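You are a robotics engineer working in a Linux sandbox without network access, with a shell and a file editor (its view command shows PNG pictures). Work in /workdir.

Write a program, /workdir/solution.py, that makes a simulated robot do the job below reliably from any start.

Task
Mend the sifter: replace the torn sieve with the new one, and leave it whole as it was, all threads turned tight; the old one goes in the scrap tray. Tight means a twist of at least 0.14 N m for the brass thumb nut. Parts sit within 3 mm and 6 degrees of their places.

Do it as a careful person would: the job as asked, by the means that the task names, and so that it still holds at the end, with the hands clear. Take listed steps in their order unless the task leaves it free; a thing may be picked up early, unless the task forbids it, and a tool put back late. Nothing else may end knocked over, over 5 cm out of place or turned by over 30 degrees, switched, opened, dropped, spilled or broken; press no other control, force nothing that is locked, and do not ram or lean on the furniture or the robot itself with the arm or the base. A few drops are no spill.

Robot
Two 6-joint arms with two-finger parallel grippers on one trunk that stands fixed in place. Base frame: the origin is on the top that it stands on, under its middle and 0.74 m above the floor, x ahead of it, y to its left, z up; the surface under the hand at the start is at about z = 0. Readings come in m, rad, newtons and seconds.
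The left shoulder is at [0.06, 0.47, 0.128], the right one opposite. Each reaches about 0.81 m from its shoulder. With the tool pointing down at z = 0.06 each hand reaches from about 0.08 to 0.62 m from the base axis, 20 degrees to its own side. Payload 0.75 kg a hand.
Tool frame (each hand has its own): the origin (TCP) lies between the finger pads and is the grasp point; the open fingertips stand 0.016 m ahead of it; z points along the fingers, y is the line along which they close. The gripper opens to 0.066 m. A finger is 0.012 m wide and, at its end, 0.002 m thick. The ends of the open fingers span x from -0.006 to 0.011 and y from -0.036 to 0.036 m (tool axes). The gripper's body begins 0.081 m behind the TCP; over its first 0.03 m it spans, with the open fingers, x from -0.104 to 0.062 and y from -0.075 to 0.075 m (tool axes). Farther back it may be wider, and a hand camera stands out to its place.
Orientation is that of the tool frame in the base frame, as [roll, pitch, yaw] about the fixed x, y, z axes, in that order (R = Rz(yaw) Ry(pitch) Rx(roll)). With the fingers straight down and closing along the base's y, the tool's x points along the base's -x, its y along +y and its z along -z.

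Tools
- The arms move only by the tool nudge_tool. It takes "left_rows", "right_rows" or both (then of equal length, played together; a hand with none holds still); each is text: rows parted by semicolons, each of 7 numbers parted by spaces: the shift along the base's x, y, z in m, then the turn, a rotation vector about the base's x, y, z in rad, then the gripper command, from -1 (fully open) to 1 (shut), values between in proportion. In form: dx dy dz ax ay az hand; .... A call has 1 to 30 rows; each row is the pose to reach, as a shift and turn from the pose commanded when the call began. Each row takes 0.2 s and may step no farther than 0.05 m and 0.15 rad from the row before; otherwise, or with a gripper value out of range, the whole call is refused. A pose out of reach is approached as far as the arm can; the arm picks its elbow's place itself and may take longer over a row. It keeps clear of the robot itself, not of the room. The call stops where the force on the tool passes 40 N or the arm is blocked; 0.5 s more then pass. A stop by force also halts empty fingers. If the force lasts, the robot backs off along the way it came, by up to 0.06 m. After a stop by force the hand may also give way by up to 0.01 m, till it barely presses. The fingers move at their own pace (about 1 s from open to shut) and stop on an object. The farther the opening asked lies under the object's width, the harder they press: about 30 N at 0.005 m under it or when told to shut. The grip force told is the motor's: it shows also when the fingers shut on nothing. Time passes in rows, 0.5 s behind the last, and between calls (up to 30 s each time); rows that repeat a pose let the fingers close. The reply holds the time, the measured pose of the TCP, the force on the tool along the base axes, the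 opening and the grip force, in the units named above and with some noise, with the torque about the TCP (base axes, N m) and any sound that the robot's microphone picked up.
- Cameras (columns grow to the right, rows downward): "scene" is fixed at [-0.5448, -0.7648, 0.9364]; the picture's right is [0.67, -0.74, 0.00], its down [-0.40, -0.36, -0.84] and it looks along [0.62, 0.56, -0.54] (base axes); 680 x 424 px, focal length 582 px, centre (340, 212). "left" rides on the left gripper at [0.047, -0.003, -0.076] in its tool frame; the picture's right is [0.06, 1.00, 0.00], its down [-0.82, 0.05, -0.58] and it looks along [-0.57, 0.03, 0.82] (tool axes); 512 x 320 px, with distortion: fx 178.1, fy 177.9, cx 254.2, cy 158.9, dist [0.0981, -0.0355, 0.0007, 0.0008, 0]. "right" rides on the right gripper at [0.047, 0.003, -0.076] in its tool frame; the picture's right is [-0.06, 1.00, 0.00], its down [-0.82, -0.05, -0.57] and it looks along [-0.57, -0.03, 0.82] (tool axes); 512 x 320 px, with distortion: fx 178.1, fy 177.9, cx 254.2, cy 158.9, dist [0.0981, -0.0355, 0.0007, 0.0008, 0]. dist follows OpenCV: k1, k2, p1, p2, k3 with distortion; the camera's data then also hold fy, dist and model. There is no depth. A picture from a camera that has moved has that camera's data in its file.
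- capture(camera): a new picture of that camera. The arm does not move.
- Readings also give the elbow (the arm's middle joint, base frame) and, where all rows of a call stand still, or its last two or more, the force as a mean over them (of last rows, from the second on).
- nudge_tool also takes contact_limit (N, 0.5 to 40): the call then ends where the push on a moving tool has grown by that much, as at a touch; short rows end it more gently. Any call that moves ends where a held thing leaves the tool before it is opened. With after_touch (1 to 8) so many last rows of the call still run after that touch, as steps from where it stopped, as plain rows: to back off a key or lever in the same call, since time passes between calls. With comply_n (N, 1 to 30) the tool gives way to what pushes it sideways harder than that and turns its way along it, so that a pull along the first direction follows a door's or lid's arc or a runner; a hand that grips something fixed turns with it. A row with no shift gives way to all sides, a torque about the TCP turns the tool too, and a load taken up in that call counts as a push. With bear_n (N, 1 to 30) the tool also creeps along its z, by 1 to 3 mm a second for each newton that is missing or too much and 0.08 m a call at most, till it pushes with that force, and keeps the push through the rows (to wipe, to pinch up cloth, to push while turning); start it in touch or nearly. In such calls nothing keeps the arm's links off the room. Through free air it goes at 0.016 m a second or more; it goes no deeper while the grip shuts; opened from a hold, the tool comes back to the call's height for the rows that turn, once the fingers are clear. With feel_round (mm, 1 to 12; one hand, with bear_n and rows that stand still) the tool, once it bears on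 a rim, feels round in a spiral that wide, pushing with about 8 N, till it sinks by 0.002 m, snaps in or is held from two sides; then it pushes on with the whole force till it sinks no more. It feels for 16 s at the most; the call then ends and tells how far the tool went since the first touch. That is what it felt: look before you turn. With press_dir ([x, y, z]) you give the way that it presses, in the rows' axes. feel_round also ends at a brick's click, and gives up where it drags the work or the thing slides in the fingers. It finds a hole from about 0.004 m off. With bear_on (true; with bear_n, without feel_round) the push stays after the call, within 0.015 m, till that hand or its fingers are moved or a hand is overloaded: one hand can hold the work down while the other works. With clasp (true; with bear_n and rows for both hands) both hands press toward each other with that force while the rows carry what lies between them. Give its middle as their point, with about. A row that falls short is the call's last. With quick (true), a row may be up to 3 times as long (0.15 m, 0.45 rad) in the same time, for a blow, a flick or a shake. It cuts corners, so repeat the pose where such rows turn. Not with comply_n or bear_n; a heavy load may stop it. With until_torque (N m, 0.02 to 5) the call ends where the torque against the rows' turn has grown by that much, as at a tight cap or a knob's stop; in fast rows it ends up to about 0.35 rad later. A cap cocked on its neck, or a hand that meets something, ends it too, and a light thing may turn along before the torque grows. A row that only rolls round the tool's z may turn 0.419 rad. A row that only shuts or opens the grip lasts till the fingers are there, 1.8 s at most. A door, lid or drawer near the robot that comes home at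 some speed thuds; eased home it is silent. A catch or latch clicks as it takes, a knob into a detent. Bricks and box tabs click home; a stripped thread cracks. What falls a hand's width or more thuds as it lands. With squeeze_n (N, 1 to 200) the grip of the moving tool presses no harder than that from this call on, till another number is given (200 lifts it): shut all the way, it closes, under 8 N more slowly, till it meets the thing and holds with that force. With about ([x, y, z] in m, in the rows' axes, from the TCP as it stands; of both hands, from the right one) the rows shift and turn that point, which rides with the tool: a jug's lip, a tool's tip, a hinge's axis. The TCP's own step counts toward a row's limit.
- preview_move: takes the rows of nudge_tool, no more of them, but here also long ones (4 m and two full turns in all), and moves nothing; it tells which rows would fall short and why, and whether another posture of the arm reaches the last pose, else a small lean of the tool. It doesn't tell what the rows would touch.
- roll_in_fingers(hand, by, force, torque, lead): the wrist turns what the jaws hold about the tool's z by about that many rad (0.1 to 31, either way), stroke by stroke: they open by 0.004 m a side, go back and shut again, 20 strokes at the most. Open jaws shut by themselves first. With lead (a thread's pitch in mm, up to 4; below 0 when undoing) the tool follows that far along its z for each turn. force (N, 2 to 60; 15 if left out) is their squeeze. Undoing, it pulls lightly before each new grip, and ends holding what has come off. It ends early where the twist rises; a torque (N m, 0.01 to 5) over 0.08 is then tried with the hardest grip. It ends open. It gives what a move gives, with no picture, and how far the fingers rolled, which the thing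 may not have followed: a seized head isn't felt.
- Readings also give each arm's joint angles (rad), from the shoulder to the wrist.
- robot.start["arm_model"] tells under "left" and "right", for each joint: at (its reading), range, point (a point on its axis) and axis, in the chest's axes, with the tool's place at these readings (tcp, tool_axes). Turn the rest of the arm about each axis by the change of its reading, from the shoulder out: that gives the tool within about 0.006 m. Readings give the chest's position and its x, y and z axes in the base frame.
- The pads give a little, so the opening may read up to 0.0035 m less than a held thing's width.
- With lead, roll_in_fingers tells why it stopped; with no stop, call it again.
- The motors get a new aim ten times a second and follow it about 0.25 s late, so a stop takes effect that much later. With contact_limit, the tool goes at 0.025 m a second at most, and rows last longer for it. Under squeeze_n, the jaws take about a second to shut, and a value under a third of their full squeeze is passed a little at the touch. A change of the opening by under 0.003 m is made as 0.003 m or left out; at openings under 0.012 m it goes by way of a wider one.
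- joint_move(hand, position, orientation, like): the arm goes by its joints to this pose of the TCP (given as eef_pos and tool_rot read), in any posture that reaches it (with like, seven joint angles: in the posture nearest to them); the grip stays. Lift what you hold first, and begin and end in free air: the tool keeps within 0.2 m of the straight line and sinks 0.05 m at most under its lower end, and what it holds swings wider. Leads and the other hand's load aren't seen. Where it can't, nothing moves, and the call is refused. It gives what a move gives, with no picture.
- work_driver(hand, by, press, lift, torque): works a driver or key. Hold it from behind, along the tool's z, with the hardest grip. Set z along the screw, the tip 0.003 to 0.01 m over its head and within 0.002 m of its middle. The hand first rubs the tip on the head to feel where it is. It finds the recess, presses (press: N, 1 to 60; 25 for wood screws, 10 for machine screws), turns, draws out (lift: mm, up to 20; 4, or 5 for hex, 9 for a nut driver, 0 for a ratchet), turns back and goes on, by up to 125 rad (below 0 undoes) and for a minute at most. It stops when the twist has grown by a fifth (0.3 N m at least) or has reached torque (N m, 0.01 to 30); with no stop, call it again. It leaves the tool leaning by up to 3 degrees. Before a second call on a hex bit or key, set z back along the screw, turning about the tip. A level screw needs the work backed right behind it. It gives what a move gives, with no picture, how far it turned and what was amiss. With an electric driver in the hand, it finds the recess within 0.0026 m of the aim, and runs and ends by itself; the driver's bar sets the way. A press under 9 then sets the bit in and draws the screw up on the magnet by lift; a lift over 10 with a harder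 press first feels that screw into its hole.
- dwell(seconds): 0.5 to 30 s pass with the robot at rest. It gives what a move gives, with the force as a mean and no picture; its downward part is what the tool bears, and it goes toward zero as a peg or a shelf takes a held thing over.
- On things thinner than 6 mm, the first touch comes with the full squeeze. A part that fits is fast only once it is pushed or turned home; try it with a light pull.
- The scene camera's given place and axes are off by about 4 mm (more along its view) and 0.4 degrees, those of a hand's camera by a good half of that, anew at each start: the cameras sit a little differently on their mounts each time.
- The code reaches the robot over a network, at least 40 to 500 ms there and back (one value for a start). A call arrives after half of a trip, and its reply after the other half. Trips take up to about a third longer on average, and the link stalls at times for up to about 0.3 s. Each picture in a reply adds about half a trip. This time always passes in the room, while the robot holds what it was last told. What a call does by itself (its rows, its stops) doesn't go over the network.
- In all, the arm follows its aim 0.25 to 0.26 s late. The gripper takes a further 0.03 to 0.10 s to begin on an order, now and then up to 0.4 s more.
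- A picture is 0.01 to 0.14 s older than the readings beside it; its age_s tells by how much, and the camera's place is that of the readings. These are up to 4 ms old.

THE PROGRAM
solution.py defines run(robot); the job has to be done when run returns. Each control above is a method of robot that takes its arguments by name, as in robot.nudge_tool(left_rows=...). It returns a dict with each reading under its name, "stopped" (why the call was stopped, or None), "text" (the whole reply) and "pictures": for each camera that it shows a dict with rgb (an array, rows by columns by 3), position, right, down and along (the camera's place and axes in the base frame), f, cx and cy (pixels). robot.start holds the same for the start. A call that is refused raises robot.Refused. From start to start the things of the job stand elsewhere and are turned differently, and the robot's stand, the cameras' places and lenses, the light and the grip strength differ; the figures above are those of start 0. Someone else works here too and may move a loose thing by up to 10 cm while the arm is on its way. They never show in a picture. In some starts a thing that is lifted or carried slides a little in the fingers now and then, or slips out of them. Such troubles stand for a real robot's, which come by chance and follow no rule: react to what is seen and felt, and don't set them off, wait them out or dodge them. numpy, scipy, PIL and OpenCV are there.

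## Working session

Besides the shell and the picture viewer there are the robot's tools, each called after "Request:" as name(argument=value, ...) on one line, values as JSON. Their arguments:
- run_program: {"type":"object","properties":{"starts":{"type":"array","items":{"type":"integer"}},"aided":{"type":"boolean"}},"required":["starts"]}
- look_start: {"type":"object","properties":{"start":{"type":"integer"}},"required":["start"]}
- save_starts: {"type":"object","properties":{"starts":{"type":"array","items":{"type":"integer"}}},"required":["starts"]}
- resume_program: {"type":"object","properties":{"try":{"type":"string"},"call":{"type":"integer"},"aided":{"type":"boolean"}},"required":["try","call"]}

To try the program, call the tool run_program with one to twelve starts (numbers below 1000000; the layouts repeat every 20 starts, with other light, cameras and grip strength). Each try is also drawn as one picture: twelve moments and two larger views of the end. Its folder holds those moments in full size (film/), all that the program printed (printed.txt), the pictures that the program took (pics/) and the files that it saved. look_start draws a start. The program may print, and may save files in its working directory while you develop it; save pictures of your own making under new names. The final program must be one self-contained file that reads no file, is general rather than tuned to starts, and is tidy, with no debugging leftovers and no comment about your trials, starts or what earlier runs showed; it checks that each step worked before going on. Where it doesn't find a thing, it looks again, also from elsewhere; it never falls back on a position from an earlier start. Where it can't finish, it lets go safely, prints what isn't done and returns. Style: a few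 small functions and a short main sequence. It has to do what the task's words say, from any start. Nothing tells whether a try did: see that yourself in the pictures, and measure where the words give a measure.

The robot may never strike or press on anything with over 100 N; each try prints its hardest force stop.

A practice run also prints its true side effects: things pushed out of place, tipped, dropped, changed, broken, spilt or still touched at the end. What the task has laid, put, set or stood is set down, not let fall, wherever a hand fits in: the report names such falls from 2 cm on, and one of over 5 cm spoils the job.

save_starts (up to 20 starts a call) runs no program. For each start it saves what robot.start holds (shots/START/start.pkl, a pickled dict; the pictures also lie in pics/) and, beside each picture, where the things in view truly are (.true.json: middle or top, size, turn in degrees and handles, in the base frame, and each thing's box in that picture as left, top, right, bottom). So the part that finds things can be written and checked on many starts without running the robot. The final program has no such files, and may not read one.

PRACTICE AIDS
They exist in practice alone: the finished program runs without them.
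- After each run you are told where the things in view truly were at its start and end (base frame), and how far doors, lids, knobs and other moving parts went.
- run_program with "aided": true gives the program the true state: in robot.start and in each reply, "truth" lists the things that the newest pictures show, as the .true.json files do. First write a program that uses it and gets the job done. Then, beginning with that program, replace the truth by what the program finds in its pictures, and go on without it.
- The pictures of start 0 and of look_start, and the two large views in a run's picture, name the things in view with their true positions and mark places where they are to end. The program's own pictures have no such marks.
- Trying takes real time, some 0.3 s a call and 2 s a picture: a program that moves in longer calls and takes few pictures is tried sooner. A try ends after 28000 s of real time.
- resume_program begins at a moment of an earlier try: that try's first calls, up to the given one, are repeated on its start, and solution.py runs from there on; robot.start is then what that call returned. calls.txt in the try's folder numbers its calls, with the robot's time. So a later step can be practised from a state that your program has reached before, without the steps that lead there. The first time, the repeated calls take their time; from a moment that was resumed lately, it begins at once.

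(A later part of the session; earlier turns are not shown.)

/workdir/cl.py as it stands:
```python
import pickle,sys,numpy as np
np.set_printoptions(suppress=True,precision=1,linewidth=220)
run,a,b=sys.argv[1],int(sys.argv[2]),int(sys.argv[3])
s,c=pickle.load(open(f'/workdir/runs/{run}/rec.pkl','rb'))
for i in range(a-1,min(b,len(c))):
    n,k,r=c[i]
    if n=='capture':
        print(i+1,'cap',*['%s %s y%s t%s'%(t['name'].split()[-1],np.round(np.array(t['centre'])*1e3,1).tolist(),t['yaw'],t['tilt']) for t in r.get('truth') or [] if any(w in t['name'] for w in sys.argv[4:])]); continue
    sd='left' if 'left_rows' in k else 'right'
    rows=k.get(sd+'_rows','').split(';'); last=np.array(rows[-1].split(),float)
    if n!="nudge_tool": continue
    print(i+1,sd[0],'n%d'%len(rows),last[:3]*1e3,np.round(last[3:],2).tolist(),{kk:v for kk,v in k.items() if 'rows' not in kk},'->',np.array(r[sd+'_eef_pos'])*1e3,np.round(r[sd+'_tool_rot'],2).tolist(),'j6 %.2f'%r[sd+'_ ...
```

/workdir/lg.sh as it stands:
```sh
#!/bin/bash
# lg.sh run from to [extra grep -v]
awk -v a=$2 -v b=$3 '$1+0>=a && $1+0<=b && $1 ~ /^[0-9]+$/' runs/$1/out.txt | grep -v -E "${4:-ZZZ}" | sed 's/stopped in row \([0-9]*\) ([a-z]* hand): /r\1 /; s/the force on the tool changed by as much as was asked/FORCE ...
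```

```bash
cd /workdir; for s in 48 51 55 57 59; do echo "== $s"; grep -E "PLAN|DROP|SLIPPED|lifted" runs/029_start$s/out.txt | cut -c1-130; done; ./lg.sh 029_start55 100 150 | cut -c1-150 | grep -v " T "
```

```text
== 48
  0     0 PLAN {('take_off', 'thumb nut'): 0.05227550311854656, ('scrap', 'torn sieve'): 0.2133832708624508}
118   198 SLIPPED thumb nut [ 263.9   39.9  199. ]
211   338 DROP torn sieve 0.230
212   340 SLIPPED torn sieve [ 268.7 -154.3  225.4]
== 51
  0     0 PLAN {('put_on', 'sweeper'): 0.06705284757181673, ('scrap', 'torn sieve'): 0.39323027301727037}
183   316 DROP torn sieve 0.416
184   318 SLIPPED torn sieve [ 319.9 -224.8   88.1]
293   503 DROP sweeper 0.068
294   505 SLIPPED sweeper [  89.7 -142.7  161. ]
== 55
  0     0 PLAN {('take_off', 'thumb nut'): 0.06280845123289691, ('put_on', 'sweeper'): 0.25872528912091475}
137   248 DROP thumb nut 0.092
138   251 SLIPPED thumb nut [ 185.7 -133.6  201.2]
157   278 SLIPPED thumb nut [270.  -61.6 193. ]
174   302 SLIPPED thumb nut [270.1 -64.5 189.3]
187   321 SLIPPED thumb nut [270.8 -63.3 185.8]
201   341 SLIPPED thumb nut [269.3 -65.2 193.6]
219   366 SLIPPED thumb nut [271.1 -63.6 185. ]
231   383 SLIPPED thumb nut [270.  -61.7 185.9]
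245   402 SLIPPED thumb nut [270.7 -64.6 192.2]
258   421 SLIPPED thumb nut [271.  -63.2 194.6]
273   442 SLIPPED thumb nut [267.8 -65.5 198. ]
289   465 SLIPPED thumb nut [269.7 -63.6 192.6]
305   488 SLIPPED thumb nut [270.7 -64.  194.7]
== 57
  0     0 PLAN {('put_on', 'new sieve'): 0.30354015534651, ('take_off', 'thumb nut'): 0.17358623537487125}
130   227 DROP thumb nut 0.186
131   229 SLIPPED thumb nut [ 101.1  196.   206. ]
145   251 DROP forced flip
159   278   lifted q 0.45 w 0.0253
253   482   lifted q 0.75 w 0.0253
389   725 DROP new sieve 0.330
390   728 SLIPPED new sieve [ 181.3   34.6  205.5]
== 59
  0     0 PLAN {('take_off', 'thumb nut'): 0.27162520089339676, ('put_on', 'thumb nut'): 0.07674124080208297}
139   247 DROP thumb nut 0.288
140   249 SLIPPED thumb nut [  60.5 -239.1  209.6]
356   576 DROP thumb nut 0.083
357   578 SLIPPED thumb nut [ 124.7 -180.3  143.4]
387   626   lifted q 0.00 w 0.0000
388   626 SLIPPED thumb nut [ 103.4 -180.5  206.3]
415   676   lifted q 0.07 w 0.0000
416   676 SLIPPED thumb nut [  95.6 -189.6  202.5]
442   726   lifted q 0.00 w 0.0000
443   726 SLIPPED thumb nut [  88.  -178.3  199.7]
471   779   lifted q 0.17 w 0.0000
472   779 SLIPPED thumb nut [ 110.  -195.2  201.2]
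498   828   lifted q -0.00 w 0.0000
499   828 SLIPPED thumb nut [ 103.4 -188.4  201.6]
528   879   lifted q 0.74 w 0.0250
100 188 trimmed [0.2 0.27 -0.46]
103 195 undo 6 rise 5.4 w 0.0271 [-0.06, 0.01, -0.07] [-1.2, -1.4, 8.1]
105 200 wobble [-6.35 -11.51 0.45] 5.2
106 200 measure sifter q 1.00 [268.8 -67.45 101.74] [0. 0. 0.]
106 200 on post? thumb nut q 0.94 s 0.50 [0.79 0.25 6.27] 0.0
108 203 trimmed [0.6 -0.05 -1.09]
111 209 undo 7 rise 6.3 w 0.0252 [-0.06, 0.02, -0.04] [1.1, 3.5, 2.4]
113 214 wobble [-3.38 -8.21 0.27] 5.2
114 214 measure sifter q 1.00 [268.72 -67.12 101.43] [0. 0. 0.]
114 214 on post? thumb nut q 0.94 s 0.50 [0.64 0.36 6.55] 0.0
118 220 trimmed [-0.38 0.58 -0.72]
121 226 undo 8 rise 6.5 w 0.0271 [0.04, 0.03, -0.07] [-0.4, 0.0, 4.8]
123 230 wobble [-1.86 -6.3 0.3 ] 2.6
127 235 glimpse sifter s 0.97 [268.72 -67.12 101.62] 0
127 235 measure sifter q 0.98 [269.2 -67.67 101.41] [-0.07 -0.08 0. ]
127 235 level right [269.09 -67.58 101.4 ] [2.96 1.11 -0.01]
128 235 on post? thumb nut q 0.86 s 0.50 [0.51 -0.01 6.06] -0.0
128 235 pick thumb nut right [269.09 -64.58 148.86]
131 240 trimmed [-0.31 -0.78 0.66]
133 242 held thumb nut q 0.87 [3.28 0.19 5.07] [-0.37 -0.37 0. ] w 0.0269
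136 246 held thumb nut q 0.79 [3.27 0.3 5.42] [0.06 -0.24 0.27] w 0.0269
137 248 DROP thumb nut 0.092
138 251 SLIPPED thumb nut [185.7 -133.6 201.2]
142 256 glimpse sifter s 1.22 [271.09 -67.58 101.4 ] 0
144 259 glimpse sifter s 1.41 [269.09 -65.58 101.4 ] 0
144 259 measure sifter q 0.96 [269.54 -66.53 101.93] [-0.17 -0.17 0. ]
144 259 level right [269.19 -66.19 101.94] [3.13 1.28 -0.01]
146 262 glimpse sifter s 1.10 [269.19 -64.19 101.94] 0
146 262 measure sifter q 0.95 [269.26 -66.94 101.76] [0.2 0.16 -0. ]
146 262 level right [269.46 -67.2 101.76] [2.93 1.13 -0.01]
147 262 on post? thumb nut q 0.88 s 0.50 [0.21 -0.11 6.3 ] -0.0
147 262 pick thumb nut right [269.46 -64.2 149.47]
```

```bash
cd /workdir && python3 cl.py 029_start55 128 175 nut | cut -c1-230
```

```text
128 cap nut [265.0, -60.0, 138.0] y42.0 t0
129 r n2 [  1.8   0.9 -25.3] [-0.03, -0.02, 0.01, -0.52] {} -> [271.2 -64.9 168.8] [-3.11, -0.04, -1.57] j6 -0.46 w50.2 [0.4, 1.3, 1.1] 
130 r n4 [ -2.1   0.3 -18.9] [-0.01, 0.01, -0.01, -0.52] {} -> [268.7 -64.4 151.3] [-3.12, -0.05, -1.56] j6 -0.46 w50.2 [0.1, 0.2, 1.5] 
131 r n2 [ 0.4 -0.2 -2.4] [-0.0, 0.0, -0.01, -0.52] {} -> [269.4 -63.8 148.2] [-3.12, -0.05, -1.57] j6 -0.46 w50.2 [-0.6, 0.7, 2.0] 
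132 r n2 [0. 0. 0.] [0.0, 0.0, 0.0, 1.0] {'squeeze_n': 20} -> [269.4 -64.3 147.2] [-3.12, -0.06, -1.58] j6 -0.45 w26.9 [-0.1, -1.7, 2.2] 
133 cap nut [265.0, -60.0, 138.0] y41.0 t0
134 r n4 [ 0.1  0.6 23.7] [0.03, -0.01, 0.01, 1.0] {'contact_limit': 14} -> [268.5 -66.1 154.7] [-3.13, -0.07, -1.57] j6 -0.45 w26.9 [0.8, 0.4, -2.5] 
135 r n4 [ 0.6  1.5 38.1] [0.01, -0.0, 0.0, 1.0] {} -> [268.7 -62.6 192.5] [-3.12, -0.05, -1.57] j6 -0.46 w26.9 [-0.4, -0.4, -3.0] 
136 cap nut [264.0, -59.0, 184.0] y41.0 t1
137 r n4 [-84.3 -72.3  -3.2] [-0.01, 0.01, -0.01, -0.1] {} -> [ 186.9 -132.2  201.5] [-3.12, -0.04, -1.57] j6 -0.34 w36.0 [1.7, 3.2, 1.4] 
138 r n2 [0. 0. 0.] [0.0, 0.0, 0.0, 1.0] {} -> [ 185.7 -133.6  201.2] [-3.12, -0.04, -1.57] j6 -0.34 w0.0 [0.8, 3.7, 0.1] 
139 r n2 [0. 0. 0.] [0.0, 0.0, 0.0, -0.52] {} -> [ 185.  -132.9  201.3] [-3.12, -0.04, -1.57] j6 -0.34 w49.7 [1.7, 2.5, -0.4] 
140 r n4 [ 0.2  0.6 31.7] [0.0, -0.0, -0.0, -0.52] {} -> [ 184.6 -134.3  228. ] [-3.12, -0.05, -1.57] j6 -0.34 w49.7 [0.1, 0.1, -1.6] 
141 r n5 [86.6 34.4 -0.4] [-0.01, 0.0, 0.0, -0.52] {} -> [ 269.8 -100.4  232.7] [-3.12, -0.04, -1.57] j6 -0.50 w49.7 [-1.4, -4.4, -1.5] 
142 cap nut [265.0, -60.0, 138.0] y37.0 t0
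143 r n3 [ -1.   34.  -14.8] [-0.01, 0.0, 0.0, -0.52] {'contact_limit': 20} -> [270.9 -67.4 218.1] [-3.12, -0.06, -1.57] j6 -0.48 w49.7 [-1.9, -4.4, -1.3] 
144 cap nut [265.0, -60.0, 138.0] y37.0 t0
145 r n3 [ -2.3  -0.  -43. ] [-0.0, 0.0, -0.0, -0.52] {'contact_limit': 20} -> [269.8 -65.3 176.3] [-3.12, -0.05, -1.57] j6 -0.46 w49.7 [0.2, 1.8, 0.8] 
146 cap nut [265.0, -60.0, 138.0] y37.0 t0
147 cap nut [265.0, -60.0, 138.0] y37.0 t0
148 r n2 [-0.3  1.1 -9.3] [0.0, 0.0, -0.0, -0.52] {} -> [269.9 -64.4 168.2] [-3.12, -0.05, -1.57] j6 -0.46 w49.7 [0.9, 2.1, 1.1] 
149 r n4 [ -0.4   0.2 -17.7] [-0.0, 0.0, -0.0, -0.52] {} -> [268.6 -64.1 153.2] [-3.12, -0.05, -1.57] j6 -0.46 w49.7 [1.2, 0.8, 0.9] 
150 r n2 [ 0.9 -0.1 -3.7] [-0.01, 0.0, -0.0, -0.52] {} -> [268.4 -64.4 148.2] [-3.12, -0.06, -1.57] j6 -0.46 w49.7 [-0.3, -1.0, 1.2] 
151 r n2 [0.7 0.1 0. ] [0.0, -0.0, 0.0, -0.52] {} -> [268.4 -64.4 147.8] [-3.12, -0.06, -1.57] j6 -0.46 w49.7 [-0.9, -0.9, 1.0] 
152 r n2 [0.8 0.2 0. ] [0.0, -0.0, 0.0, -0.52] {} -> [269.4 -65.  147.4] [-3.12, -0.06, -1.57] j6 -0.46 w49.7 [-0.8, -0.4, 0.5] 
153 r n2 [0. 0. 0.] [0.0, 0.0, 0.0, 1.0] {'squeeze_n': 20} -> [269.6 -63.7 147.3] [-3.12, -0.05, -1.57] j6 -0.46 w26.6 [-0.3, -0.6, 1.8] 
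154 cap nut [265.0, -60.0, 138.0] y37.0 t0
155 r n4 [ 0.3  0.4 23.9] [0.03, -0.01, -0.0, 1.0] {'contact_limit': 14} -> [269.7 -65.7 149.6] [-3.12, -0.06, -1.57] j6 -0.46 w25.2 [0.4, 0.8, 2.5] stopped in row 4 (right hand): the force on the tool changed
156 r n3 [-1.   1.9  9.5] [0.01, 0.0, -0.0, 1.0] {'contact_limit': 18} -> [269.7 -65.6 149.6] [-3.13, -0.06, -1.57] j6 -0.46 w25.2 [0.3, -1.8, -7.8] 
157 r n4 [-0.2  1.4 43.6] [0.01, -0.01, 0.0, 1.0] {} -> [270.  -61.6 193. ] [-3.13, -0.06, -1.58] j6 -0.46 w2.2 [0.0, 0.6, -1.7] stopped in row 4 (right hand): the held thing left the tool;
158 r n2 [0. 0. 0.] [0.0, 0.0, 0.0, -0.52] {} -> [269.9 -62.7 193.2] [-3.13, -0.06, -1.58] j6 -0.46 w49.4 [-1.1, -1.7, -0.7] 
159 r n4 [ 0.6  1.2 27.2] [-0.01, 0.0, -0.0, -0.52] {} -> [270.  -61.5 221.3] [-3.13, -0.06, -1.58] j6 -0.46 w49.4 [-3.2, -4.1, -2.5] 
160 r n3 [ -0.5 -41.9  13.6] [0.02, -0.02, 0.01, -0.52] {} -> [271.1 -99.7 230.7] [-3.12, -0.05, -1.57] j6 -0.50 w49.4 [2.9, 4.8, 1.4] 
161 cap nut [265.0, -60.0, 138.0] y25.0 t0
162 r n3 [ -0.7  36.1 -17.9] [-0.01, 0.01, 0.0, -0.52] {'contact_limit': 20} -> [271.  -68.9 217.2] [-3.12, -0.06, -1.57] j6 -0.48 w49.4 [-2.2, -4.0, -2.3] 
163 cap nut [265.0, -60.0, 138.0] y25.0 t0
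164 r n3 [ -2.4   1.9 -42.1] [-0.01, 0.0, -0.0, -0.52] {'contact_limit': 20} -> [268.3 -65.  179.8] [-3.12, -0.05, -1.57] j6 -0.46 w49.4 [1.3, -0.2, 1.9] 
165 cap nut [265.0, -60.0, 138.0] y25.0 t0
166 cap nut [265.0, -60.0, 138.0] y25.0 t0
167 r n2 [  0.8   0.8 -13. ] [0.0, 0.0, 0.0, -0.52] {} -> [268.4 -63.9 167.1] [-3.12, -0.05, -1.57] j6 -0.46 w49.4 [-0.8, 0.2, 0.8] 
168 r n4 [  0.7  -0.3 -16.8] [-0.0, 0.0, -0.0, -0.52] {} -> [268.3 -64.3 150.8] [-3.12, -0.05, -1.57] j6 -0.46 w49.4 [0.5, 0.7, 1.3] 
169 r n2 [ 0.8  0.1 -1.5] [-0.0, 0.0, -0.0, -0.52] {} -> [268.4 -63.8 149. ] [-3.12, -0.05, -1.57] j6 -0.46 w49.4 [0.0, 1.1, 1.8] 
170 r n2 [0. 0. 0.] [0.0, 0.0, 0.0, 1.0] {'squeeze_n': 20} -> [269.6 -64.1 147.3] [-3.12, -0.05, -1.57] j6 -0.46 w25.4 [0.0, -1.5, 1.2] 
171 cap nut [265.0, -60.0, 138.0] y25.0 t0
172 r n4 [-0.   0.8 23.9] [0.02, -0.01, -0.0, 1.0] {'contact_limit': 14} -> [269.6 -64.2 147.7] [-3.12, -0.05, -1.57] j6 -0.46 w25.4 [0.1, 0.7, 5.1] stopped in row 3 (right hand): the force on the tool changed
173 r n4 [-0.5  0.  11.4] [-0.0, -0.0, -0.0, 1.0] {'contact_limit': 18} -> [269.5 -64.1 147.7] [-3.12, -0.05, -1.57] j6 -0.46 w25.4 [0.1, 0.8, -13.9] 
174 r n5 [-0.4 -0.1 45.4] [0.0, -0.0, -0.0, 1.0] {} -> [270.1 -64.5 189.3] [-3.12, -0.06, -1.58] j6 -0.46 w6.2 [-0.3, 0.8, -1.6] stopped in row 4 (right hand): the held thing left the tool;
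175 r n2 [0. 0. 0.] [0.0, 0.0, 0.0, -0.52] {} -> [270.3 -64.2 189.4] [-3.12, -0.06, -1.58] j6 -0.46 w50.2 [1.1, 2.2, 0.6] 
```

```bash
cd /workdir && ./lg.sh 029_start51 176 235 | cut -c1-150 | sed -E 's/ T .*(torn.*)/ T \1/'; python3 cl.py 029_start51 196 222 torn | cut -c1-200
```

```text
176 302 trimmed [-0.28 -0.52 0.7 ]
178 304 T torn [315, -10, 84] -90.0 0
178 304 held torn sieve q 0.69 [1.85 0.52 -5.21] [-0.4 -0.78 0. ] w 0.0274
181 311 T torn [315, -8, 205] -89.0 2
181 311 held torn sieve q 0.75 [1.3 -0.08 -4.41] [0.47 -0.51 -0.09] w 0.0274
183 316 SOUND heard: thud
183 316 DROP torn sieve 0.416
184 318 SLIPPED torn sieve [319.9 -224.8 88.1]
188 326 T torn [318, -230, 24] -90.0 0
188 326 glimpse scrap tray s 0.89 [321.11 -225. 28.47] 0
190 328 T torn [318, -230, 24] -90.0 0
190 328 glimpse torn sieve s 0.69 [324.68 -213.45 38.47] 0
193 335 T torn [318, -230, 24] -90.0 0
193 335 glimpse torn sieve s 1.70 [318.68 -225.45 38.47] 0
193 335 measure torn sieve q 0.90 [319.18 -225.47 39.09] [-0.46 -0.09 0. ]
195 338 T torn [318, -230, 24] -90.0 0
195 338 glimpse torn sieve s 1.59 [319.18 -223.47 38.47] 0
195 338 measure torn sieve q 0.69 [318.43 -225.15 40.18] [-0.7 -0.11 -0. ]
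195 338 pick torn sieve right [318.44 -223.19 37.03]
198 343 trimmed [0.04 0.91 0.63]
200 345 T torn [321, -230, 24] -90.0 0
200 345 held torn sieve q 0.80 [-0.53 -0.06 -5.12] [-1.87 0.21 -0. ] w 0.0274
202 349 T torn [319, -228, 197] -89.0 0
202 349 held torn sieve q 0.76 [-0.01 -0.16 -5.81] [-1.89 0.17 0.06] w 0.0274
204 352 T torn [318, -230, 77] -90.0 2
204 352 held torn sieve q 0.94 [0.78 0.02 -6.72] [1.94 -0.28 -0.06] w 0.0274
210 360 trimmed [0.19 -0.96 26.63]
212 361 T torn [322, -228, 24] -90.0 0
212 361 held torn sieve q 0.90 [0.72 -0.07 -6.77] [0.1 -0.36 -0.24] w 0.0274
212 361 lowered 8 [0.93 1.12 0.42] [1.1, 0.7, 1.1]
216 372 T torn [322, -228, 24] -90.0 0
216 372 glimpse scrap tray s 0.89 [321.11 -227. 28.47] 5
218 374 T torn [322, -228, 24] -90.0 0
218 374 glimpse torn sieve s 1.48 [322.04 -223.88 38.47] 0
220 380 T torn [322, -228, 24] -90.0 0
220 380 glimpse torn sieve s 1.63 [322.04 -221.88 38.47] 0
220 380 measure torn sieve q 0.88 [322.69 -223.5 40.01] [-0.61 0.05 -0. ]
222 384 T torn [322, -228, 24] -90.0 0
222 384 glimpse torn sieve s 1.60 [322.69 -221.5 38.47] 0
222 384 measure torn sieve q 0.74 [322.86 -223.09 40.3 ] [-0.72 -0.1 0. ]
226 394 T torn [322, -228, 24] -90.0 0
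226 394 glimpse sifter s 0.83 [313.39 -16.17 102.62] 0
228 398 T torn [322, -228, 24] -90.0 0
228 398 glimpse sifter s 1.10 [311.39 -16.17 102.62] 0
228 398 measure sifter q 1.00 [312.57 -16.78 102.77] [-0.14 0.09 0. ]
228 398 level left [312.76 -16.49 102.76] [0.46 1.6 0. ]
230 401 T torn [322, -228, 24] -90.0 0
230 401 glimpse sifter s 1.06 [312.76 -16.49 102.76] 0
230 401 measure sifter q 1.00 [312.73 -16.58 102.45] [0.17 -0.08 0. ]
230 401 level left [312.62 -16.81 102.45] [0.29 1.69 0. ]
230 401 STEP put_on new sieve
233 405 T torn [322, -228, 24] -90.0 0
233 405 glimpse new sieve s 1.00 [376.55 187.51 37.85] 0
235 412 T torn [322, -228, 24] -90.0 0
235 412 glimpse new sieve s 1.00 [374.55 183.51 37.85] 0
235 412 measure new sieve q 0.96 [374.87 184.5 37.98] [0.3 -0.15 -0. ]
196 r n3 [ 0.3  3.2 -4.5] [0.16, -0.02, 0.01, -0.52] {} -> [ 318.6 -222.8   65.3] [-3.1, 0.13, -1.57] j6 -0.91 w50.0 [2.6, 2.4, -0.4] 
197 r n5 [ -1.5  -1.5 -34.1] [-0.01, 0.02, 0.0, -0.52] {} -> [ 316.3 -223.7   36.9] [-3.11, 0.13, -1.56] j6 -0.93 w50.0 [0.1, 0.3, 0.8] 
198 r n2 [5.8 2.8 3. ] [0.0, -0.02, -0.0, -0.52] {} -> [ 318.4 -224.1   36.4] [-3.11, 0.13, -1.56] j6 -0.93 w50.0 [-2.8, -1.3, -0.9] 
199 r n2 [0. 0. 0.] [0.0, 0.0, 0.0, 1.0] {'squeeze_n': 20} -> [ 320.8 -223.9   36.1] [-3.11, 0.13, -1.57] j6 -0.93 w27.4 [-1.1, 0.4, 1.8] 
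200 cap sieve [321.0, -230.0, 24.0] y-90.0 t0
201 r n13 [ -5.7   0.5 181. ] [0.01, -0.01, 0.0, 1.0] {} -> [ 319.  -222.8  208.9] [-3.11, 0.13, -1.57] j6 -0.86 w27.4 [-0.1, 0.2, -2.1] 
202 cap sieve [319.0, -228.0, 197.0] y-89.0 t0
203 r n6 [   0.1   -4.5 -132.1] [0.02, 0.02, -0.0, 1.0] {} -> [ 317.9 -225.    89. ] [-3.11, 0.17, -1.57] j6 -0.94 w27.4 [-0.4, 1.2, -0.1] 
204 cap sieve [318.0, -230.0, 77.0] y-90.0 t2
205 r n5 [  2.3   2.6 -38.1] [-0.04, 0.0, 0.0, 1.0] {} -> [ 322.5 -224.7   50.7] [-3.11, 0.13, -1.57] j6 -0.92 w27.4 [0.0, 0.0, 1.2] 
206 r n2 [-2.1  1.   0.1] [0.01, 0.01, -0.01, 1.0] {} -> [ 319.4 -223.8   50.5] [-3.12, 0.13, -1.58] j6 -0.93 w27.4 [0.6, -0.1, 0.2] 
207 r n2 [2.4 0.3 0.1] [0.0, -0.01, 0.0, 1.0] {} -> [ 320.4 -223.    49.9] [-3.12, 0.14, -1.58] j6 -0.93 w27.4 [-1.6, 0.4, 0.3] 
208 r n2 [ 0.6 -0.3 -0. ] [-0.0, -0.0, 0.0, 1.0] {} -> [ 321.9 -223.9   49.6] [-3.11, 0.13, -1.57] j6 -0.92 w27.4 [1.2, 0.4, 0.8] 
209 r n2 [-1.6  0.4  0. ] [0.0, 0.01, -0.0, 1.0] {} -> [ 320.2 -223.4   49.4] [-3.12, 0.13, -1.57] j6 -0.93 w27.4 [1.0, -0.1, -0.6] 
210 r n2 [1.7 0.  0.1] [0.0, -0.01, 0.0, 1.0] {} -> [ 320.9 -222.6   49.3] [-3.11, 0.14, -1.58] j6 -0.93 w27.4 [0.5, 0.7, 1.0] 
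211 r n5 [ -0.3   0.6 -15.3] [0.0, 0.0, 0.0, 1.0] {'contact_limit': 8} -> [ 322.  -222.2   36.3] [-3.11, 0.14, -1.57] j6 -0.93 w27.4 [1.1, 0.7, 1.1] 
212 cap sieve [322.0, -228.0, 24.0] y-90.0 t0
213 r n2 [0. 0. 0.] [0.0, 0.0, 0.0, -0.52] {} -> [ 321.2 -222.5   35.1] [-3.11, 0.14, -1.57] j6 -0.94 w50.0 [1.1, 0.0, 1.0] 
214 r n4 [ 3.6  2.2 39.8] [0.01, -0.02, -0.0, -0.52] {} -> [ 320.  -223.8   64.7] [-3.11, 0.14, -1.56] j6 -0.93 w50.0 [-0.2, 0.5, -1.7] 
215 r n7 [  2.3  -0.  143.4] [-0.15, 0.01, -0.01, -0.52] {'contact_limit': 20} -> [ 328.1 -221.   211.6] [-3.12, -0.01, -1.58] j6 -0.80 w50.0 [-0.5, -2.0, -1.8] 
216 cap sieve [322.0, -228.0, 24.0] y-90.0 t0
217 r n3 [ -8.  -33.7  21.6] [0.01, -0.01, 0.0, -0.52] {} -> [ 321.7 -249.1  235.3] [-3.1, 0.01, -1.57] j6 -0.86 w50.0 [3.4, 2.0, 1.4] 
218 cap sieve [322.0, -228.0, 24.0] y-90.0 t0
219 r n6 [  -0.5   27.2 -127.2] [-0.02, 0.02, -0.0, -0.52] {'contact_limit': 20} -> [ 319.3 -226.4  112.8] [-3.11, -0.01, -1.57] j6 -0.79 w50.0 [0.3, -0.5, 2.2] 
220 cap sieve [322.0, -228.0, 24.0] y-90.0 t0
221 r n3 [  4.8   1.4 -37.1] [0.0, 0.0, -0.0, -0.52] {'contact_limit': 20} -> [ 323.  -222.6   76.3] [-3.11, -0.01, -1.57] j6 -0.79 w50.0 [0.9, -0.3, 1.4] 
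222 cap sieve [322.0, -228.0, 24.0] y-90.0 t0
```

```bash
cd /workdir && wc -l main.py && sed -n 1,420p main.py
```

```text
1257 main.py
"""Mends the sifter: nut and sweeper off, torn sieve into the tray, new sieve in, all put back."""
from collections import namedtuple
from contextlib import suppress
from dataclasses import dataclass, replace

import cv2
import numpy as np
from scipy.optimize import minimize
from scipy.spatial.transform import Rotation as Rot

UP = np.array([0.0, 0.0, 1.0])
FLAT = np.array([1.0, 1.0, 0.0])
LEVEL = Rot.identity()
DOWN = Rot.from_euler("xyz", [np.pi, 0, np.pi])

EDGE, STEP, BAR = 0, 1, 2  # outline marks: any edge, dark-to-light edge, middle of a yellow bar
FIXED, FIRM, LOOSE, FREE = 1e8, 3e4, 1e3, 1e2  # how firmly a fit keeps the tilt that it was given

TIP = 0.0165  # fingertips ahead of the TCP
JOINTS = [0, 1, 3, 4, 5, 6]  # the readings that belong to real joints
PLAY = np.array([0.0035, 0.012, 0.007, 0.003, 0.003, 0.004])  # lag of each joint behind its command
SWING = 2.6  # the wrist rolls this far to each side
RIM_HEIGHT = 0.1046
POST = 0.0324  # top of the post above the rim
THREAD = 0.006  # rise of the nut until it is free
SEATED = 0.002  # with less rise than this it may be on its seat
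BLADES = (30, 150, 270)  # directions of the sweeper's blades in degrees; its crank is at 90
CARRY = 0.175  # height at which anything passes over the sifter
TIGHT = 0.14  # the twist that the nut must have


class Stuck(Exception):
    """The job cannot go on."""


class Slipped(Exception):
    """The hand has lost its part, or did not get it."""


# ---------------------------------------------------------------- shapes

def unit(v):
    return v / (np.linalg.norm(v, axis=-1, keepdims=True) + 1e-12)


def apart(a, b):
    return np.linalg.norm((a - b) * FLAT, axis=-1)


def turn(angle):
    return Rot.from_rotvec(angle * UP)


def leaning(yaw, lean):
    """A hand whose fingers close level and lean from the vertical, the camera's side going down."""
    return turn(yaw) * Rot.from_euler("y", -lean) * DOWN


def yaw_of(rot):
    x = rot.apply([1.0, 0, 0])
    return np.arctan2(x[1], x[0])


def angle_between(a, b):
    return np.arctan2(np.linalg.norm(np.cross(a, b)), a @ b)


def swing(a, b):
    """The least rotation that takes direction a to direction b."""
    return Rot.from_rotvec(unit(np.cross(a, b)) * angle_between(a, b))


def ramp(x, low, high):
    return np.clip(2 * (x - low) / (high - low) - 1, -1, 1)


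def ring(radius, height, n=16, kind=EDGE, width=0.0):
    """Marks along a circle. A mark is a row: point, tangent, kind, and how far outside a second edge runs."""
    a = np.linspace(0, 2 * np.pi, n, endpoint=False)
    c, s, one = np.cos(a), np.sin(a), np.ones(n)
    return np.c_[radius * c, radius * s, height * one, -s, c, 0 * one, kind * one, width * one]


def line(a, b, n, kind):
    return np.c_[np.linspace(a, b, n), np.tile(unit(b - a), (n, 1)), np.full(n, kind), np.zeros(n)]


def square(half, n=8):
    corners = np.array([[1, 1, 0], [-1, 1, 0], [-1, -1, 0], [1, -1, 0], [1, 1, 0]]) * half
    return np.vstack([line(a, b, n + 2, EDGE)[1:-1] for a, b in zip(corners, corners[1:])])


def spokes(degrees, inner, outer, height, n):
    ways = [np.array([np.cos(a), np.sin(a), 0]) for a in np.radians(degrees)]
    return np.vstack([line(inner * w + height * UP, outer * w + height * UP, n, BAR) for w in ways])


def hole(radius):
    """Paint for a dark bore in a lighter face."""
    return [("light", 0.4, ring(radius + 0.003, 0, 8)), ("light", -0.4, ring(radius - 0.002, 0, 8))]


def barrel(radius, *heights):
    return np.vstack([ring(radius, height, 8 + int(800 * radius))[:, :3] for height in heights])


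def block(degrees, radii, heights, thick):
    """Points of an upright slab that runs out from the axis."""
    grid = np.meshgrid(np.linspace(*radii, 2 + int(np.ptp(radii) / 0.012)), [-thick / 2, thick / 2], heights)
    return turn(np.radians(degrees)).apply(np.stack(grid, -1).reshape(-1, 3))


def finger(width, side):
    """Corners of a finger's silhouette in the tool frame."""
    corners = [[0.0129, 0.0088, -0.0035], [0.0089, 0, TIP], [-0.0014, 0, TIP], [-0.0117, 0.0026, -0.0135]]
    return (np.array(corners) + [0, width / 2, 0]) * [1, side, 1]


def clearance(points, grip):
    """How far a hand at this grip keeps from these points; negative if it meets one."""
    x, y, z = grip.rot.inv().apply(points - grip.pos).T
    back, out = TIP - z, np.abs(y) - grip.opening / 2
    fingers = [-back, -0.002 - 0.35 * back - x, x - 0.009 - 0.2 * back, -0.007 - out, out - 0.002 - 0.44 * back]
    housing = [z + 0.077, -0.108 - x, x - 0.074, np.abs(y) - 0.079]
    return min(np.max(fingers, 0).min(), np.max(housing, 0).min())


@dataclass(eq=False)
class Part:
    """A thing of the job. Its origin is the middle of the top of its hub or rim."""
    name: str
    radius: float
    foot: float  # its lowest point below the origin
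    paint: list  # (tone, weight, marks): what it looks like from afar, the hub's colour first
    bulk: np.ndarray  # points that the hand has to keep clear of
    outline: np.ndarray = None  # its edges, for measuring from near
    pieces: list = ()  # its yellow body as convex pieces, for finding it when it has fallen over
    hub: float = 0.0  # length of its hub
    seat: float = 0.0  # its origin above the rim when it sits on the post
    grip: float = 0.0  # how far the fingertips reach below the origin
    period: float = 0.0  # the turn in degrees after which it looks the same; 0 if it is round
    hover: tuple = (0.06, 0.02)  # the fingertips' heights above the origin for measuring it
    goal: str = ""  # where it has to end
    twin: "Part" = None  # the part that it could be taken for
    done: bool = False
    on_post: bool = False
    threaded: bool = False
    dropped: bool = False  # it fell, and has not been set down since
    pos: np.ndarray = None
    rot: Rot = LEVEL
    heading: float = 0.0  # how it was turned on the post, None until that is seen
    rest: np.ndarray = None  # where it may be stood
    tried: tuple = ()  # the grips with which it was to be picked up after a fall

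    @property
    def wide(self):
        """Whether it hides the sifter's rim when held over it."""
        return self.radius > 0.065

    @property
    def slant(self):
        return angle_between(UP, self.rot.apply(UP))

    @property
    def points(self):
        return self.pos + self.rot.apply(self.bulk)


Fit = namedtuple("Fit", "merit share pos rot")  # share: the part of the marks that agree with the picture
Grip = namedtuple("Grip", "cost pos rot opening")
Things = namedtuple("Things", "stand tray nut sweeper torn new")


def make_things():
    sieve = np.vstack([ring(0.014, 0, 40), ring(0.0053, 0, 16), ring(0.0665, -0.0345, 160, width=-0.0055)])
    bars = np.vstack([spokes([90], 0.02, 0.042, -0.009, 10), spokes(BLADES, 0.038, 0.055, -0.047, 10)])
    disc = np.vstack([barrel(0.014, 0, -0.02), barrel(0.0665, -0.0345)])
    head_and_collar = [barrel(0.014, 0, -0.0105), barrel(0.0062, -0.0105, -0.014)]
    pieces = [barrel(0.014, 0, -0.02), block(90, (0.012, 0.06), (-0.0115, -0.0065), 0.009)]
    for way in BLADES:
        pieces += [block(way, (0.012, 0.0295), (-0.0185, -0.0135), 0.005),
                   block(way, (0.0245, 0.0295), (-0.016, -0.028, -0.04), 0.005),
                   block(way, (0.02, 0.06), (-0.04, -0.054), 0.003)]
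    stand = Part("sifter", 0.082, RIM_HEIGHT,
                 [("light", 0.8, ring(0.072, 0, 32)), ("light", -0.8, ring(0.066, 0, 32)),
                  ("grey", 0.4, ring(0.072, 0, 32)), ("grey", -0.2, ring(0.078, 0, 32)),
                  ("grey", -0.1, ring(0.088, 0))],
                 np.vstack([barrel(0.07, 0, -0.015, -0.03), barrel(0.08, -0.05, -0.07, -0.09),
                            barrel(0.014, 0, -0.015, -0.03), barrel(0.004, 0.01, 0.02, POST)]),
                 ring(0.0699, 0, 200, STEP, 0.0038), hover=(0.1, 0.06))
    tray = Part("scrap tray", 0.13, 0.03,
                [("red", 0.3, square(0.08)), ("red", 0.3, square(0.09)), ("red", -0.2, square(0.095)),
                 ("red", -0.2, square(0.11))],
                square(0.091, 30)[:, :3], period=90, hover=(0.17,))
    nut = Part("thumb nut", 0.014, 0.014,
               [("brass", 0.5, ring(0.01, 0)), ("grey", -0.3, ring(0.023, 0)), ("brass", -0.2, ring(0.023, 0)),
                *hole(0.0032)],
               np.vstack(head_and_collar),
               np.vstack([ring(0.014, 0, 60), ring(0.0032, 0, 20), ring(0.014, -0.0105, 60)]), head_and_collar,
               hub=0.014, seat=0.0344, grip=0.0095, on_post=True, threaded=True, goal="back on the post and tight")
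    sweeper = Part("sweeper", 0.062, 0.054,
                   [("yellow", 0.2, ring(0.01, 0, 8)), ("yellow", 0.2, bars[:10:2]), ("yellow", 0.3, bars[10::3]),
                    ("grey", -0.2, ring(0.07, -0.05, 8)), *hole(0.0055)],
                   np.vstack([*pieces, block(90, (0.049, 0.061), (0.004, 0.014), 0.012)]),
                   np.vstack([ring(0.014, 0, 60), ring(0.0055, 0, 24), bars]), pieces,
                   hub=0.02, seat=0.0194, grip=0.011, period=360, heading=None, on_post=True,
                   goal="back on the new sieve")
    torn = Part("torn sieve", 0.0665, 0.04,
                [("grey", -0.1, ring(0.01, 0)), ("pale", 0.9, ring(0.054, -0.035, 24)),
                 ("pale", -0.9, ring(0.072, -0.035, 24)), *hole(0.0053)],
                disc, sieve, hub=0.04, seat=-0.0006, grip=0.02, on_post=True, goal="in the scrap tray")
    new = Part("new sieve", 0.0665, 0.04,
               [("blue", 0.4, ring(0.01, 0)), ("grey", 0.3, ring(0.06, -0.035, 24)),
                ("grey", -0.3, ring(0.074, -0.035, 24))],
               disc, sieve, hub=0.04, seat=-0.0006, grip=0.02, goal="in the sifter")
    nut.twin, sweeper.twin, torn.twin, new.twin = sweeper, nut, new, torn
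    return Things(stand, tray, nut, sweeper, torn, new)


# ---------------------------------------------------------------- pictures

class View:
    """A hand camera's picture, taken from `place` with the picture's axes as columns of `axes`."""

    def __init__(self, picture, place, axes):
        self.place, self.axes, self.lens = place, axes, picture["dist"]
        self.focal = np.array([picture["f"], picture["fy"]])
        self.centre = np.array([picture["cx"], picture["cy"]])
        self.rgb = cv2.GaussianBlur(np.asarray(picture["rgb"], np.float32), (0, 0), 0.7)
        self.clear = np.pad(np.ones(np.subtract(self.rgb.shape[:2], 4), np.float32), 2)
        r, g, b = np.moveaxis(np.log(self.rgb + 10), 2, 0)
        self.tone = {"yellow": ramp(g - b, 0.42, 0.7), "red": ramp(r - g, 0.33, 0.48), "blue": ramp(b - r, 0.2, 0.5),
                     "grey": ramp(np.hypot(r - g, g - b - 0.03), 0.27, 0.15), "pale": ramp(r - b, 0.7, 0.0), "light": g}
        glare = ramp(self.rgb[..., 1], 210, 240)
        self.tone["brass"] = np.maximum(self.tone["yellow"], glare)
        self.tone["body"] = np.maximum(ramp(2 * g - r - b, 0.22, 0.42), np.minimum(glare, 0))

    def project(self, points):
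        x, y, z = np.moveaxis((points - self.place) @ self.axes, -1, 0)
        x, y = x / np.maximum(z, 1e-3), y / np.maximum(z, 1e-3)
        r = np.minimum(x * x + y * y, 2.6)
        k1, k2, p1, p2, k3 = self.lens
        gain = 1 + r * (k1 + r * (k2 + r * k3))
        return np.stack([x * gain + 2 * p1 * x * y + p2 * (r + 2 * x * x),
                         y * gain + p1 * (r + 2 * y * y) + 2 * p2 * x * y], -1) * self.focal + self.centre

    @staticmethod
    def sample(image, pixels):
        return cv2.remap(image, pixels.astype(np.float32), None, cv2.INTER_LINEAR)

    def seen(self, pixels):
        return self.sample(self.clear, pixels[None])[0] > 0.99

    def hide(self, polygon):
        polygon = np.clip(polygon, -2000, 2000).round().astype(np.int32)
        cv2.fillPoly(self.clear, [polygon], 0)
        cv2.polylines(self.clear, [polygon], True, 0, 4)

    def hide_body(self, points):
        self.hide(cv2.convexHull(self.project(points).astype(np.float32)))

    def search(self, paint, around, half, rots):
        """Best score, place and rotation for a paint within a level square."""
        span = np.linspace(-half, half, 1 + 2 * min(round(half / 0.002), 80 if len(rots) == 1 else 36))
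        grid = around + np.stack(np.meshgrid(span, span, [0.0]), -1).reshape(-1, 3)
        tones = {tone: np.dstack([self.tone[tone] * self.clear, self.clear]) for tone, _, _ in paint}
        found = []
        for rot in rots:
            score, shown = 0, 1
            for tone, weight, marks in paint:
                total, share = self.sample(tones[tone], self.project(grid[:, None] + rot.apply(marks[:, :3]))).mean(1).T
                score, shown = score + weight * total / (share + 1e-6), np.minimum(shown, share)
            score = score * np.clip(shown / 0.3 - 0.7, 0, 1)
            found.append((score.max(), grid[score.argmax()], rot))
        return max(found, key=lambda f: f[0])

    def trace(self, outline, pos, rot, reach):
        """Looks for each mark within `reach` pixels across its line."""
        points, tangents, bars = pos + rot.apply(outline[:, :3]), rot.apply(outline[:, 3:6]), outline[:, 6] == BAR
        pixels = self.project(points)
        second = self.project(points + np.cross(tangents, rot.apply(UP)) * outline[:, 7:])
        normals = unit(self.project(points + 1e-4 * tangents) - pixels)[:, ::-1] * [-1, 1]
        steps = np.arange(-reach, reach + 0.01, 0.25)
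        across = normals[:, None] * steps[:, None]

        def rise(start):
            middle, half = start[:, None] + across, normals[:, None] / 2
            return self.sample(self.rgb, middle + half) - self.sample(self.rgb, middle - half)

        own, other = rise(pixels), rise(second)
        own = np.where(outline[:, 6:7] == STEP, np.maximum(own.mean(2), 0), np.sqrt(np.mean(own ** 2, 2)))
        other = np.where(outline[:, 7:] == 0, own, np.sqrt(np.mean(other ** 2, 2)))
        strength = (np.sqrt(own) + np.sqrt(other)) ** 2 / 4
        if bars.any():
            yellow = cv2.GaussianBlur(self.tone["yellow"], (0, 0), 2.5)
            strength[bars] = 20 * self.sample(yellow, pixels[bars, None] + across[bars]) + 15
        best = np.argmax(strength * (1 - 0.4 * ~bars[:, None] * (steps / reach) ** 2), 1)
        peak = strength[np.arange(len(best)), best]
        weight = (np.abs(steps - steps[best, None]) < 1.3) * np.maximum(strength - 0.6 * peak[:, None], 0)
        found = pixels + normals * (weight @ steps / (weight.sum(1) + 1e-9))[:, None]
        visible = self.seen(pixels) & self.seen(second)
        ok = visible & self.seen(found) & (peak > 2) & (best > 0) & (best < len(steps) - 1)
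        return found, normals, peak, visible, ok

    def fit(self, outline, pos, rot, stiff, reaches=(6, 4, 3, 2)):
        """Fits an outline to the picture, starting from a pose."""
        eye = rot.inv().apply(self.place - pos)
        at_top = outline[:, :3] + (eye - outline[:, :3]) * outline[:, 2:3] / (outline[:, 2:3] - eye[2])
        behind_hub = (outline[:, 2] < -0.008) & (apart(at_top, 0) < 0.0155)
        outline = outline[~behind_hub]
        prior, x = np.array([100, 100, 100, stiff, stiff, FREE if BAR in outline[:, 6] else FIXED]), np.zeros(6)

        def pose(x):
            return pos + x[:3], rot * Rot.from_rotvec(x[3:])

        def miss(x):
            p, r = pose(x)
            return np.sum((self.project(p + r.apply(outline[ok, :3])) - found[ok]) * normals[ok], 1)

        for reach in reaches:
            found, normals, peak, visible, ok = self.trace(outline, *pose(x), reach)
            if ok.sum() < 12:
                return Fit(0.0, 0.0, pos, rot)
            for _ in range(4):
                m = miss(x)
                jac = np.stack([(miss(x + d) - m) / 1e-5 for d in np.eye(6) * 1e-5], 1)
                trusted = jac.T / (1 + (m / (0.2 * reach)) ** 2)
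                x = x - np.linalg.solve(trusted @ jac + np.diag(prior), trusted @ m + prior * x)
        agree = (np.abs(miss(x)) < 0.7) / max(visible.sum(), len(outline) / 5)
        return Fit(agree @ np.sqrt(peak[ok]), agree.sum(), *pose(x))

    def best_fit(self, outline, guesses, stiff):
        return max((self.fit(outline, pos, rot, stiff) for pos, rot in guesses), key=lambda fit: fit.merit)

    def overlap(self, pieces):
        """How much more of the silhouette of these convex pieces is yellow than not, and its size, in pixels."""
        silhouette = np.zeros(self.clear.shape, np.uint8)
        pixels = (8 * self.project(np.vstack(pieces))).astype(np.int32)
        for corners in np.split(pixels, np.cumsum([len(piece) for piece in pieces[:-1]], dtype=int)):
            cv2.fillConvexPoly(silhouette, cv2.convexHull(corners), 1, shift=3)
        inside = np.flatnonzero(silhouette.view(bool))
        return self.tone["body"].take(inside) @ self.clear.take(inside), len(inside)

    def along_ray(self, pos, heights):
        """Points that look like `pos` but lie higher or lower."""
        ray = (self.place - pos) / (self.place - pos)[2]
        return [pos + ray * height for height in heights]


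def fit_body(views, part, pos, rot, step, tries, ways=np.eye(6)):
    """Shifts and turns a part along these ways until its silhouette covers the most yellow in these views."""
    middle = part.bulk.mean(0)

    def pose(x):
        shift, spin = np.split(x @ ways, 2)
        turned = rot * Rot.from_rotvec(spin / part.radius)
        return pos + shift + rot.apply(middle) - turned.apply(middle), turned

    def cover(x):
        shift, turned = pose(x)
        pieces = [shift + piece @ turned.as_matrix().T for piece in part.pieces]
        return np.sum([view.overlap(pieces) for view in views], 0)

    options = {"initial_simplex": step * np.eye(len(ways) + 1, len(ways), -1), "maxfev": tries}
    best = minimize(lambda x: -cover(x)[0], np.zeros(len(ways)), method="Nelder-Mead", options=options).x
    yellow, area = cover(best)
    return Fit(yellow, yellow / (area + 1), *pose(best))


def search_body(views, part, low, high):
    """The best fit of a part in any attitude, starting from the most yellow spots within a box."""
    rng = np.random.default_rng(0)
    spots = rng.uniform(low, high, (30000, 1, 3))
    blurred = [cv2.GaussianBlur(view.tone["yellow"] * view.clear, (0, 0), 120 * part.radius) for view in views]
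    yellow = sum(view.sample(image, view.project(spots))[:, 0] for view, image in zip(views, blurred))
    starts = zip(spots[np.argsort(-yellow)[:50].repeat(30), 0], Rot.random(1500, random_state=rng))
    fits = [fit_body(views, part, spot - rot.apply(part.bulk.mean(0)), rot, 0, 1) for spot, rot in starts]
    for keep, thirds, step, tries in ((80, 1, 0.012, 80), (8, 3, 0.008, 200), (3, 1, 0.003, 300)):
        fits = [fit_body(views, part, fit.pos, fit.rot * turn(k * 2 * np.pi / 3), step, tries)
                for fit in sorted(fits, key=lambda fit: -fit.merit)[:keep] for k in range(thirds)]
    return max(fits, key=lambda fit: fit.merit)


# ---------------------------------------------------------------- arms

class Arm:
    """One arm. Poses are its readings, with the lean of the readings against the true vertical taken out."""

    def __init__(self, robot, side):
        self.robot, self.side, self.sign = robot, side, 1 if side == "left" else -1
        self.model, self.chest = robot.start["arm_model"][side], np.array(robot.start["chest position"])
        self.note(robot.start)
        self.shoulder = np.array([0.06, 0.47 * self.sign, 0.128])
        self.camera = np.array([0.047, -0.003 * self.sign, -0.075])
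        self.hand = -1.0
        self.aim = -UP  # commanded direction of the fingers
        self.slack = np.zeros(6)  # how far each joint's command leads the joint
        self.tilt = LEVEL  # correction of the readings
        self.floor = 0.0  # height of the table in the readings
        self.load = None  # the held part; `hold` is its pose in the tool frame
        self.hold = None
        self.clamped = 0.0  # the opening when it was taken

    def note(self, reply):
        def reading(name):
            return np.array(reply[f"{self.side}_{name}"])
        self.pos, self.read = reading("eef_pos"), Rot.from_euler("xyz", reading("tool_rot"))
        self.joints, self.width = reading("joint angles")[JOINTS], float(reading("width"))
        self.resting = reading("wrist_force")[2] > 15
        self.reply = reply  #dbg

    @property
    def rot(self):
        return self.tilt * self.read

    def forward(self, joints):
        """Place, rotation and Jacobian of the tool at these joint angles."""
        at, points, axes = (np.array(self.model[key])[JOINTS] for key in ("at", "point", "axis"))
        rot, shift = LEVEL, self.chest
        for i, angle in enumerate(joints - at):
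```

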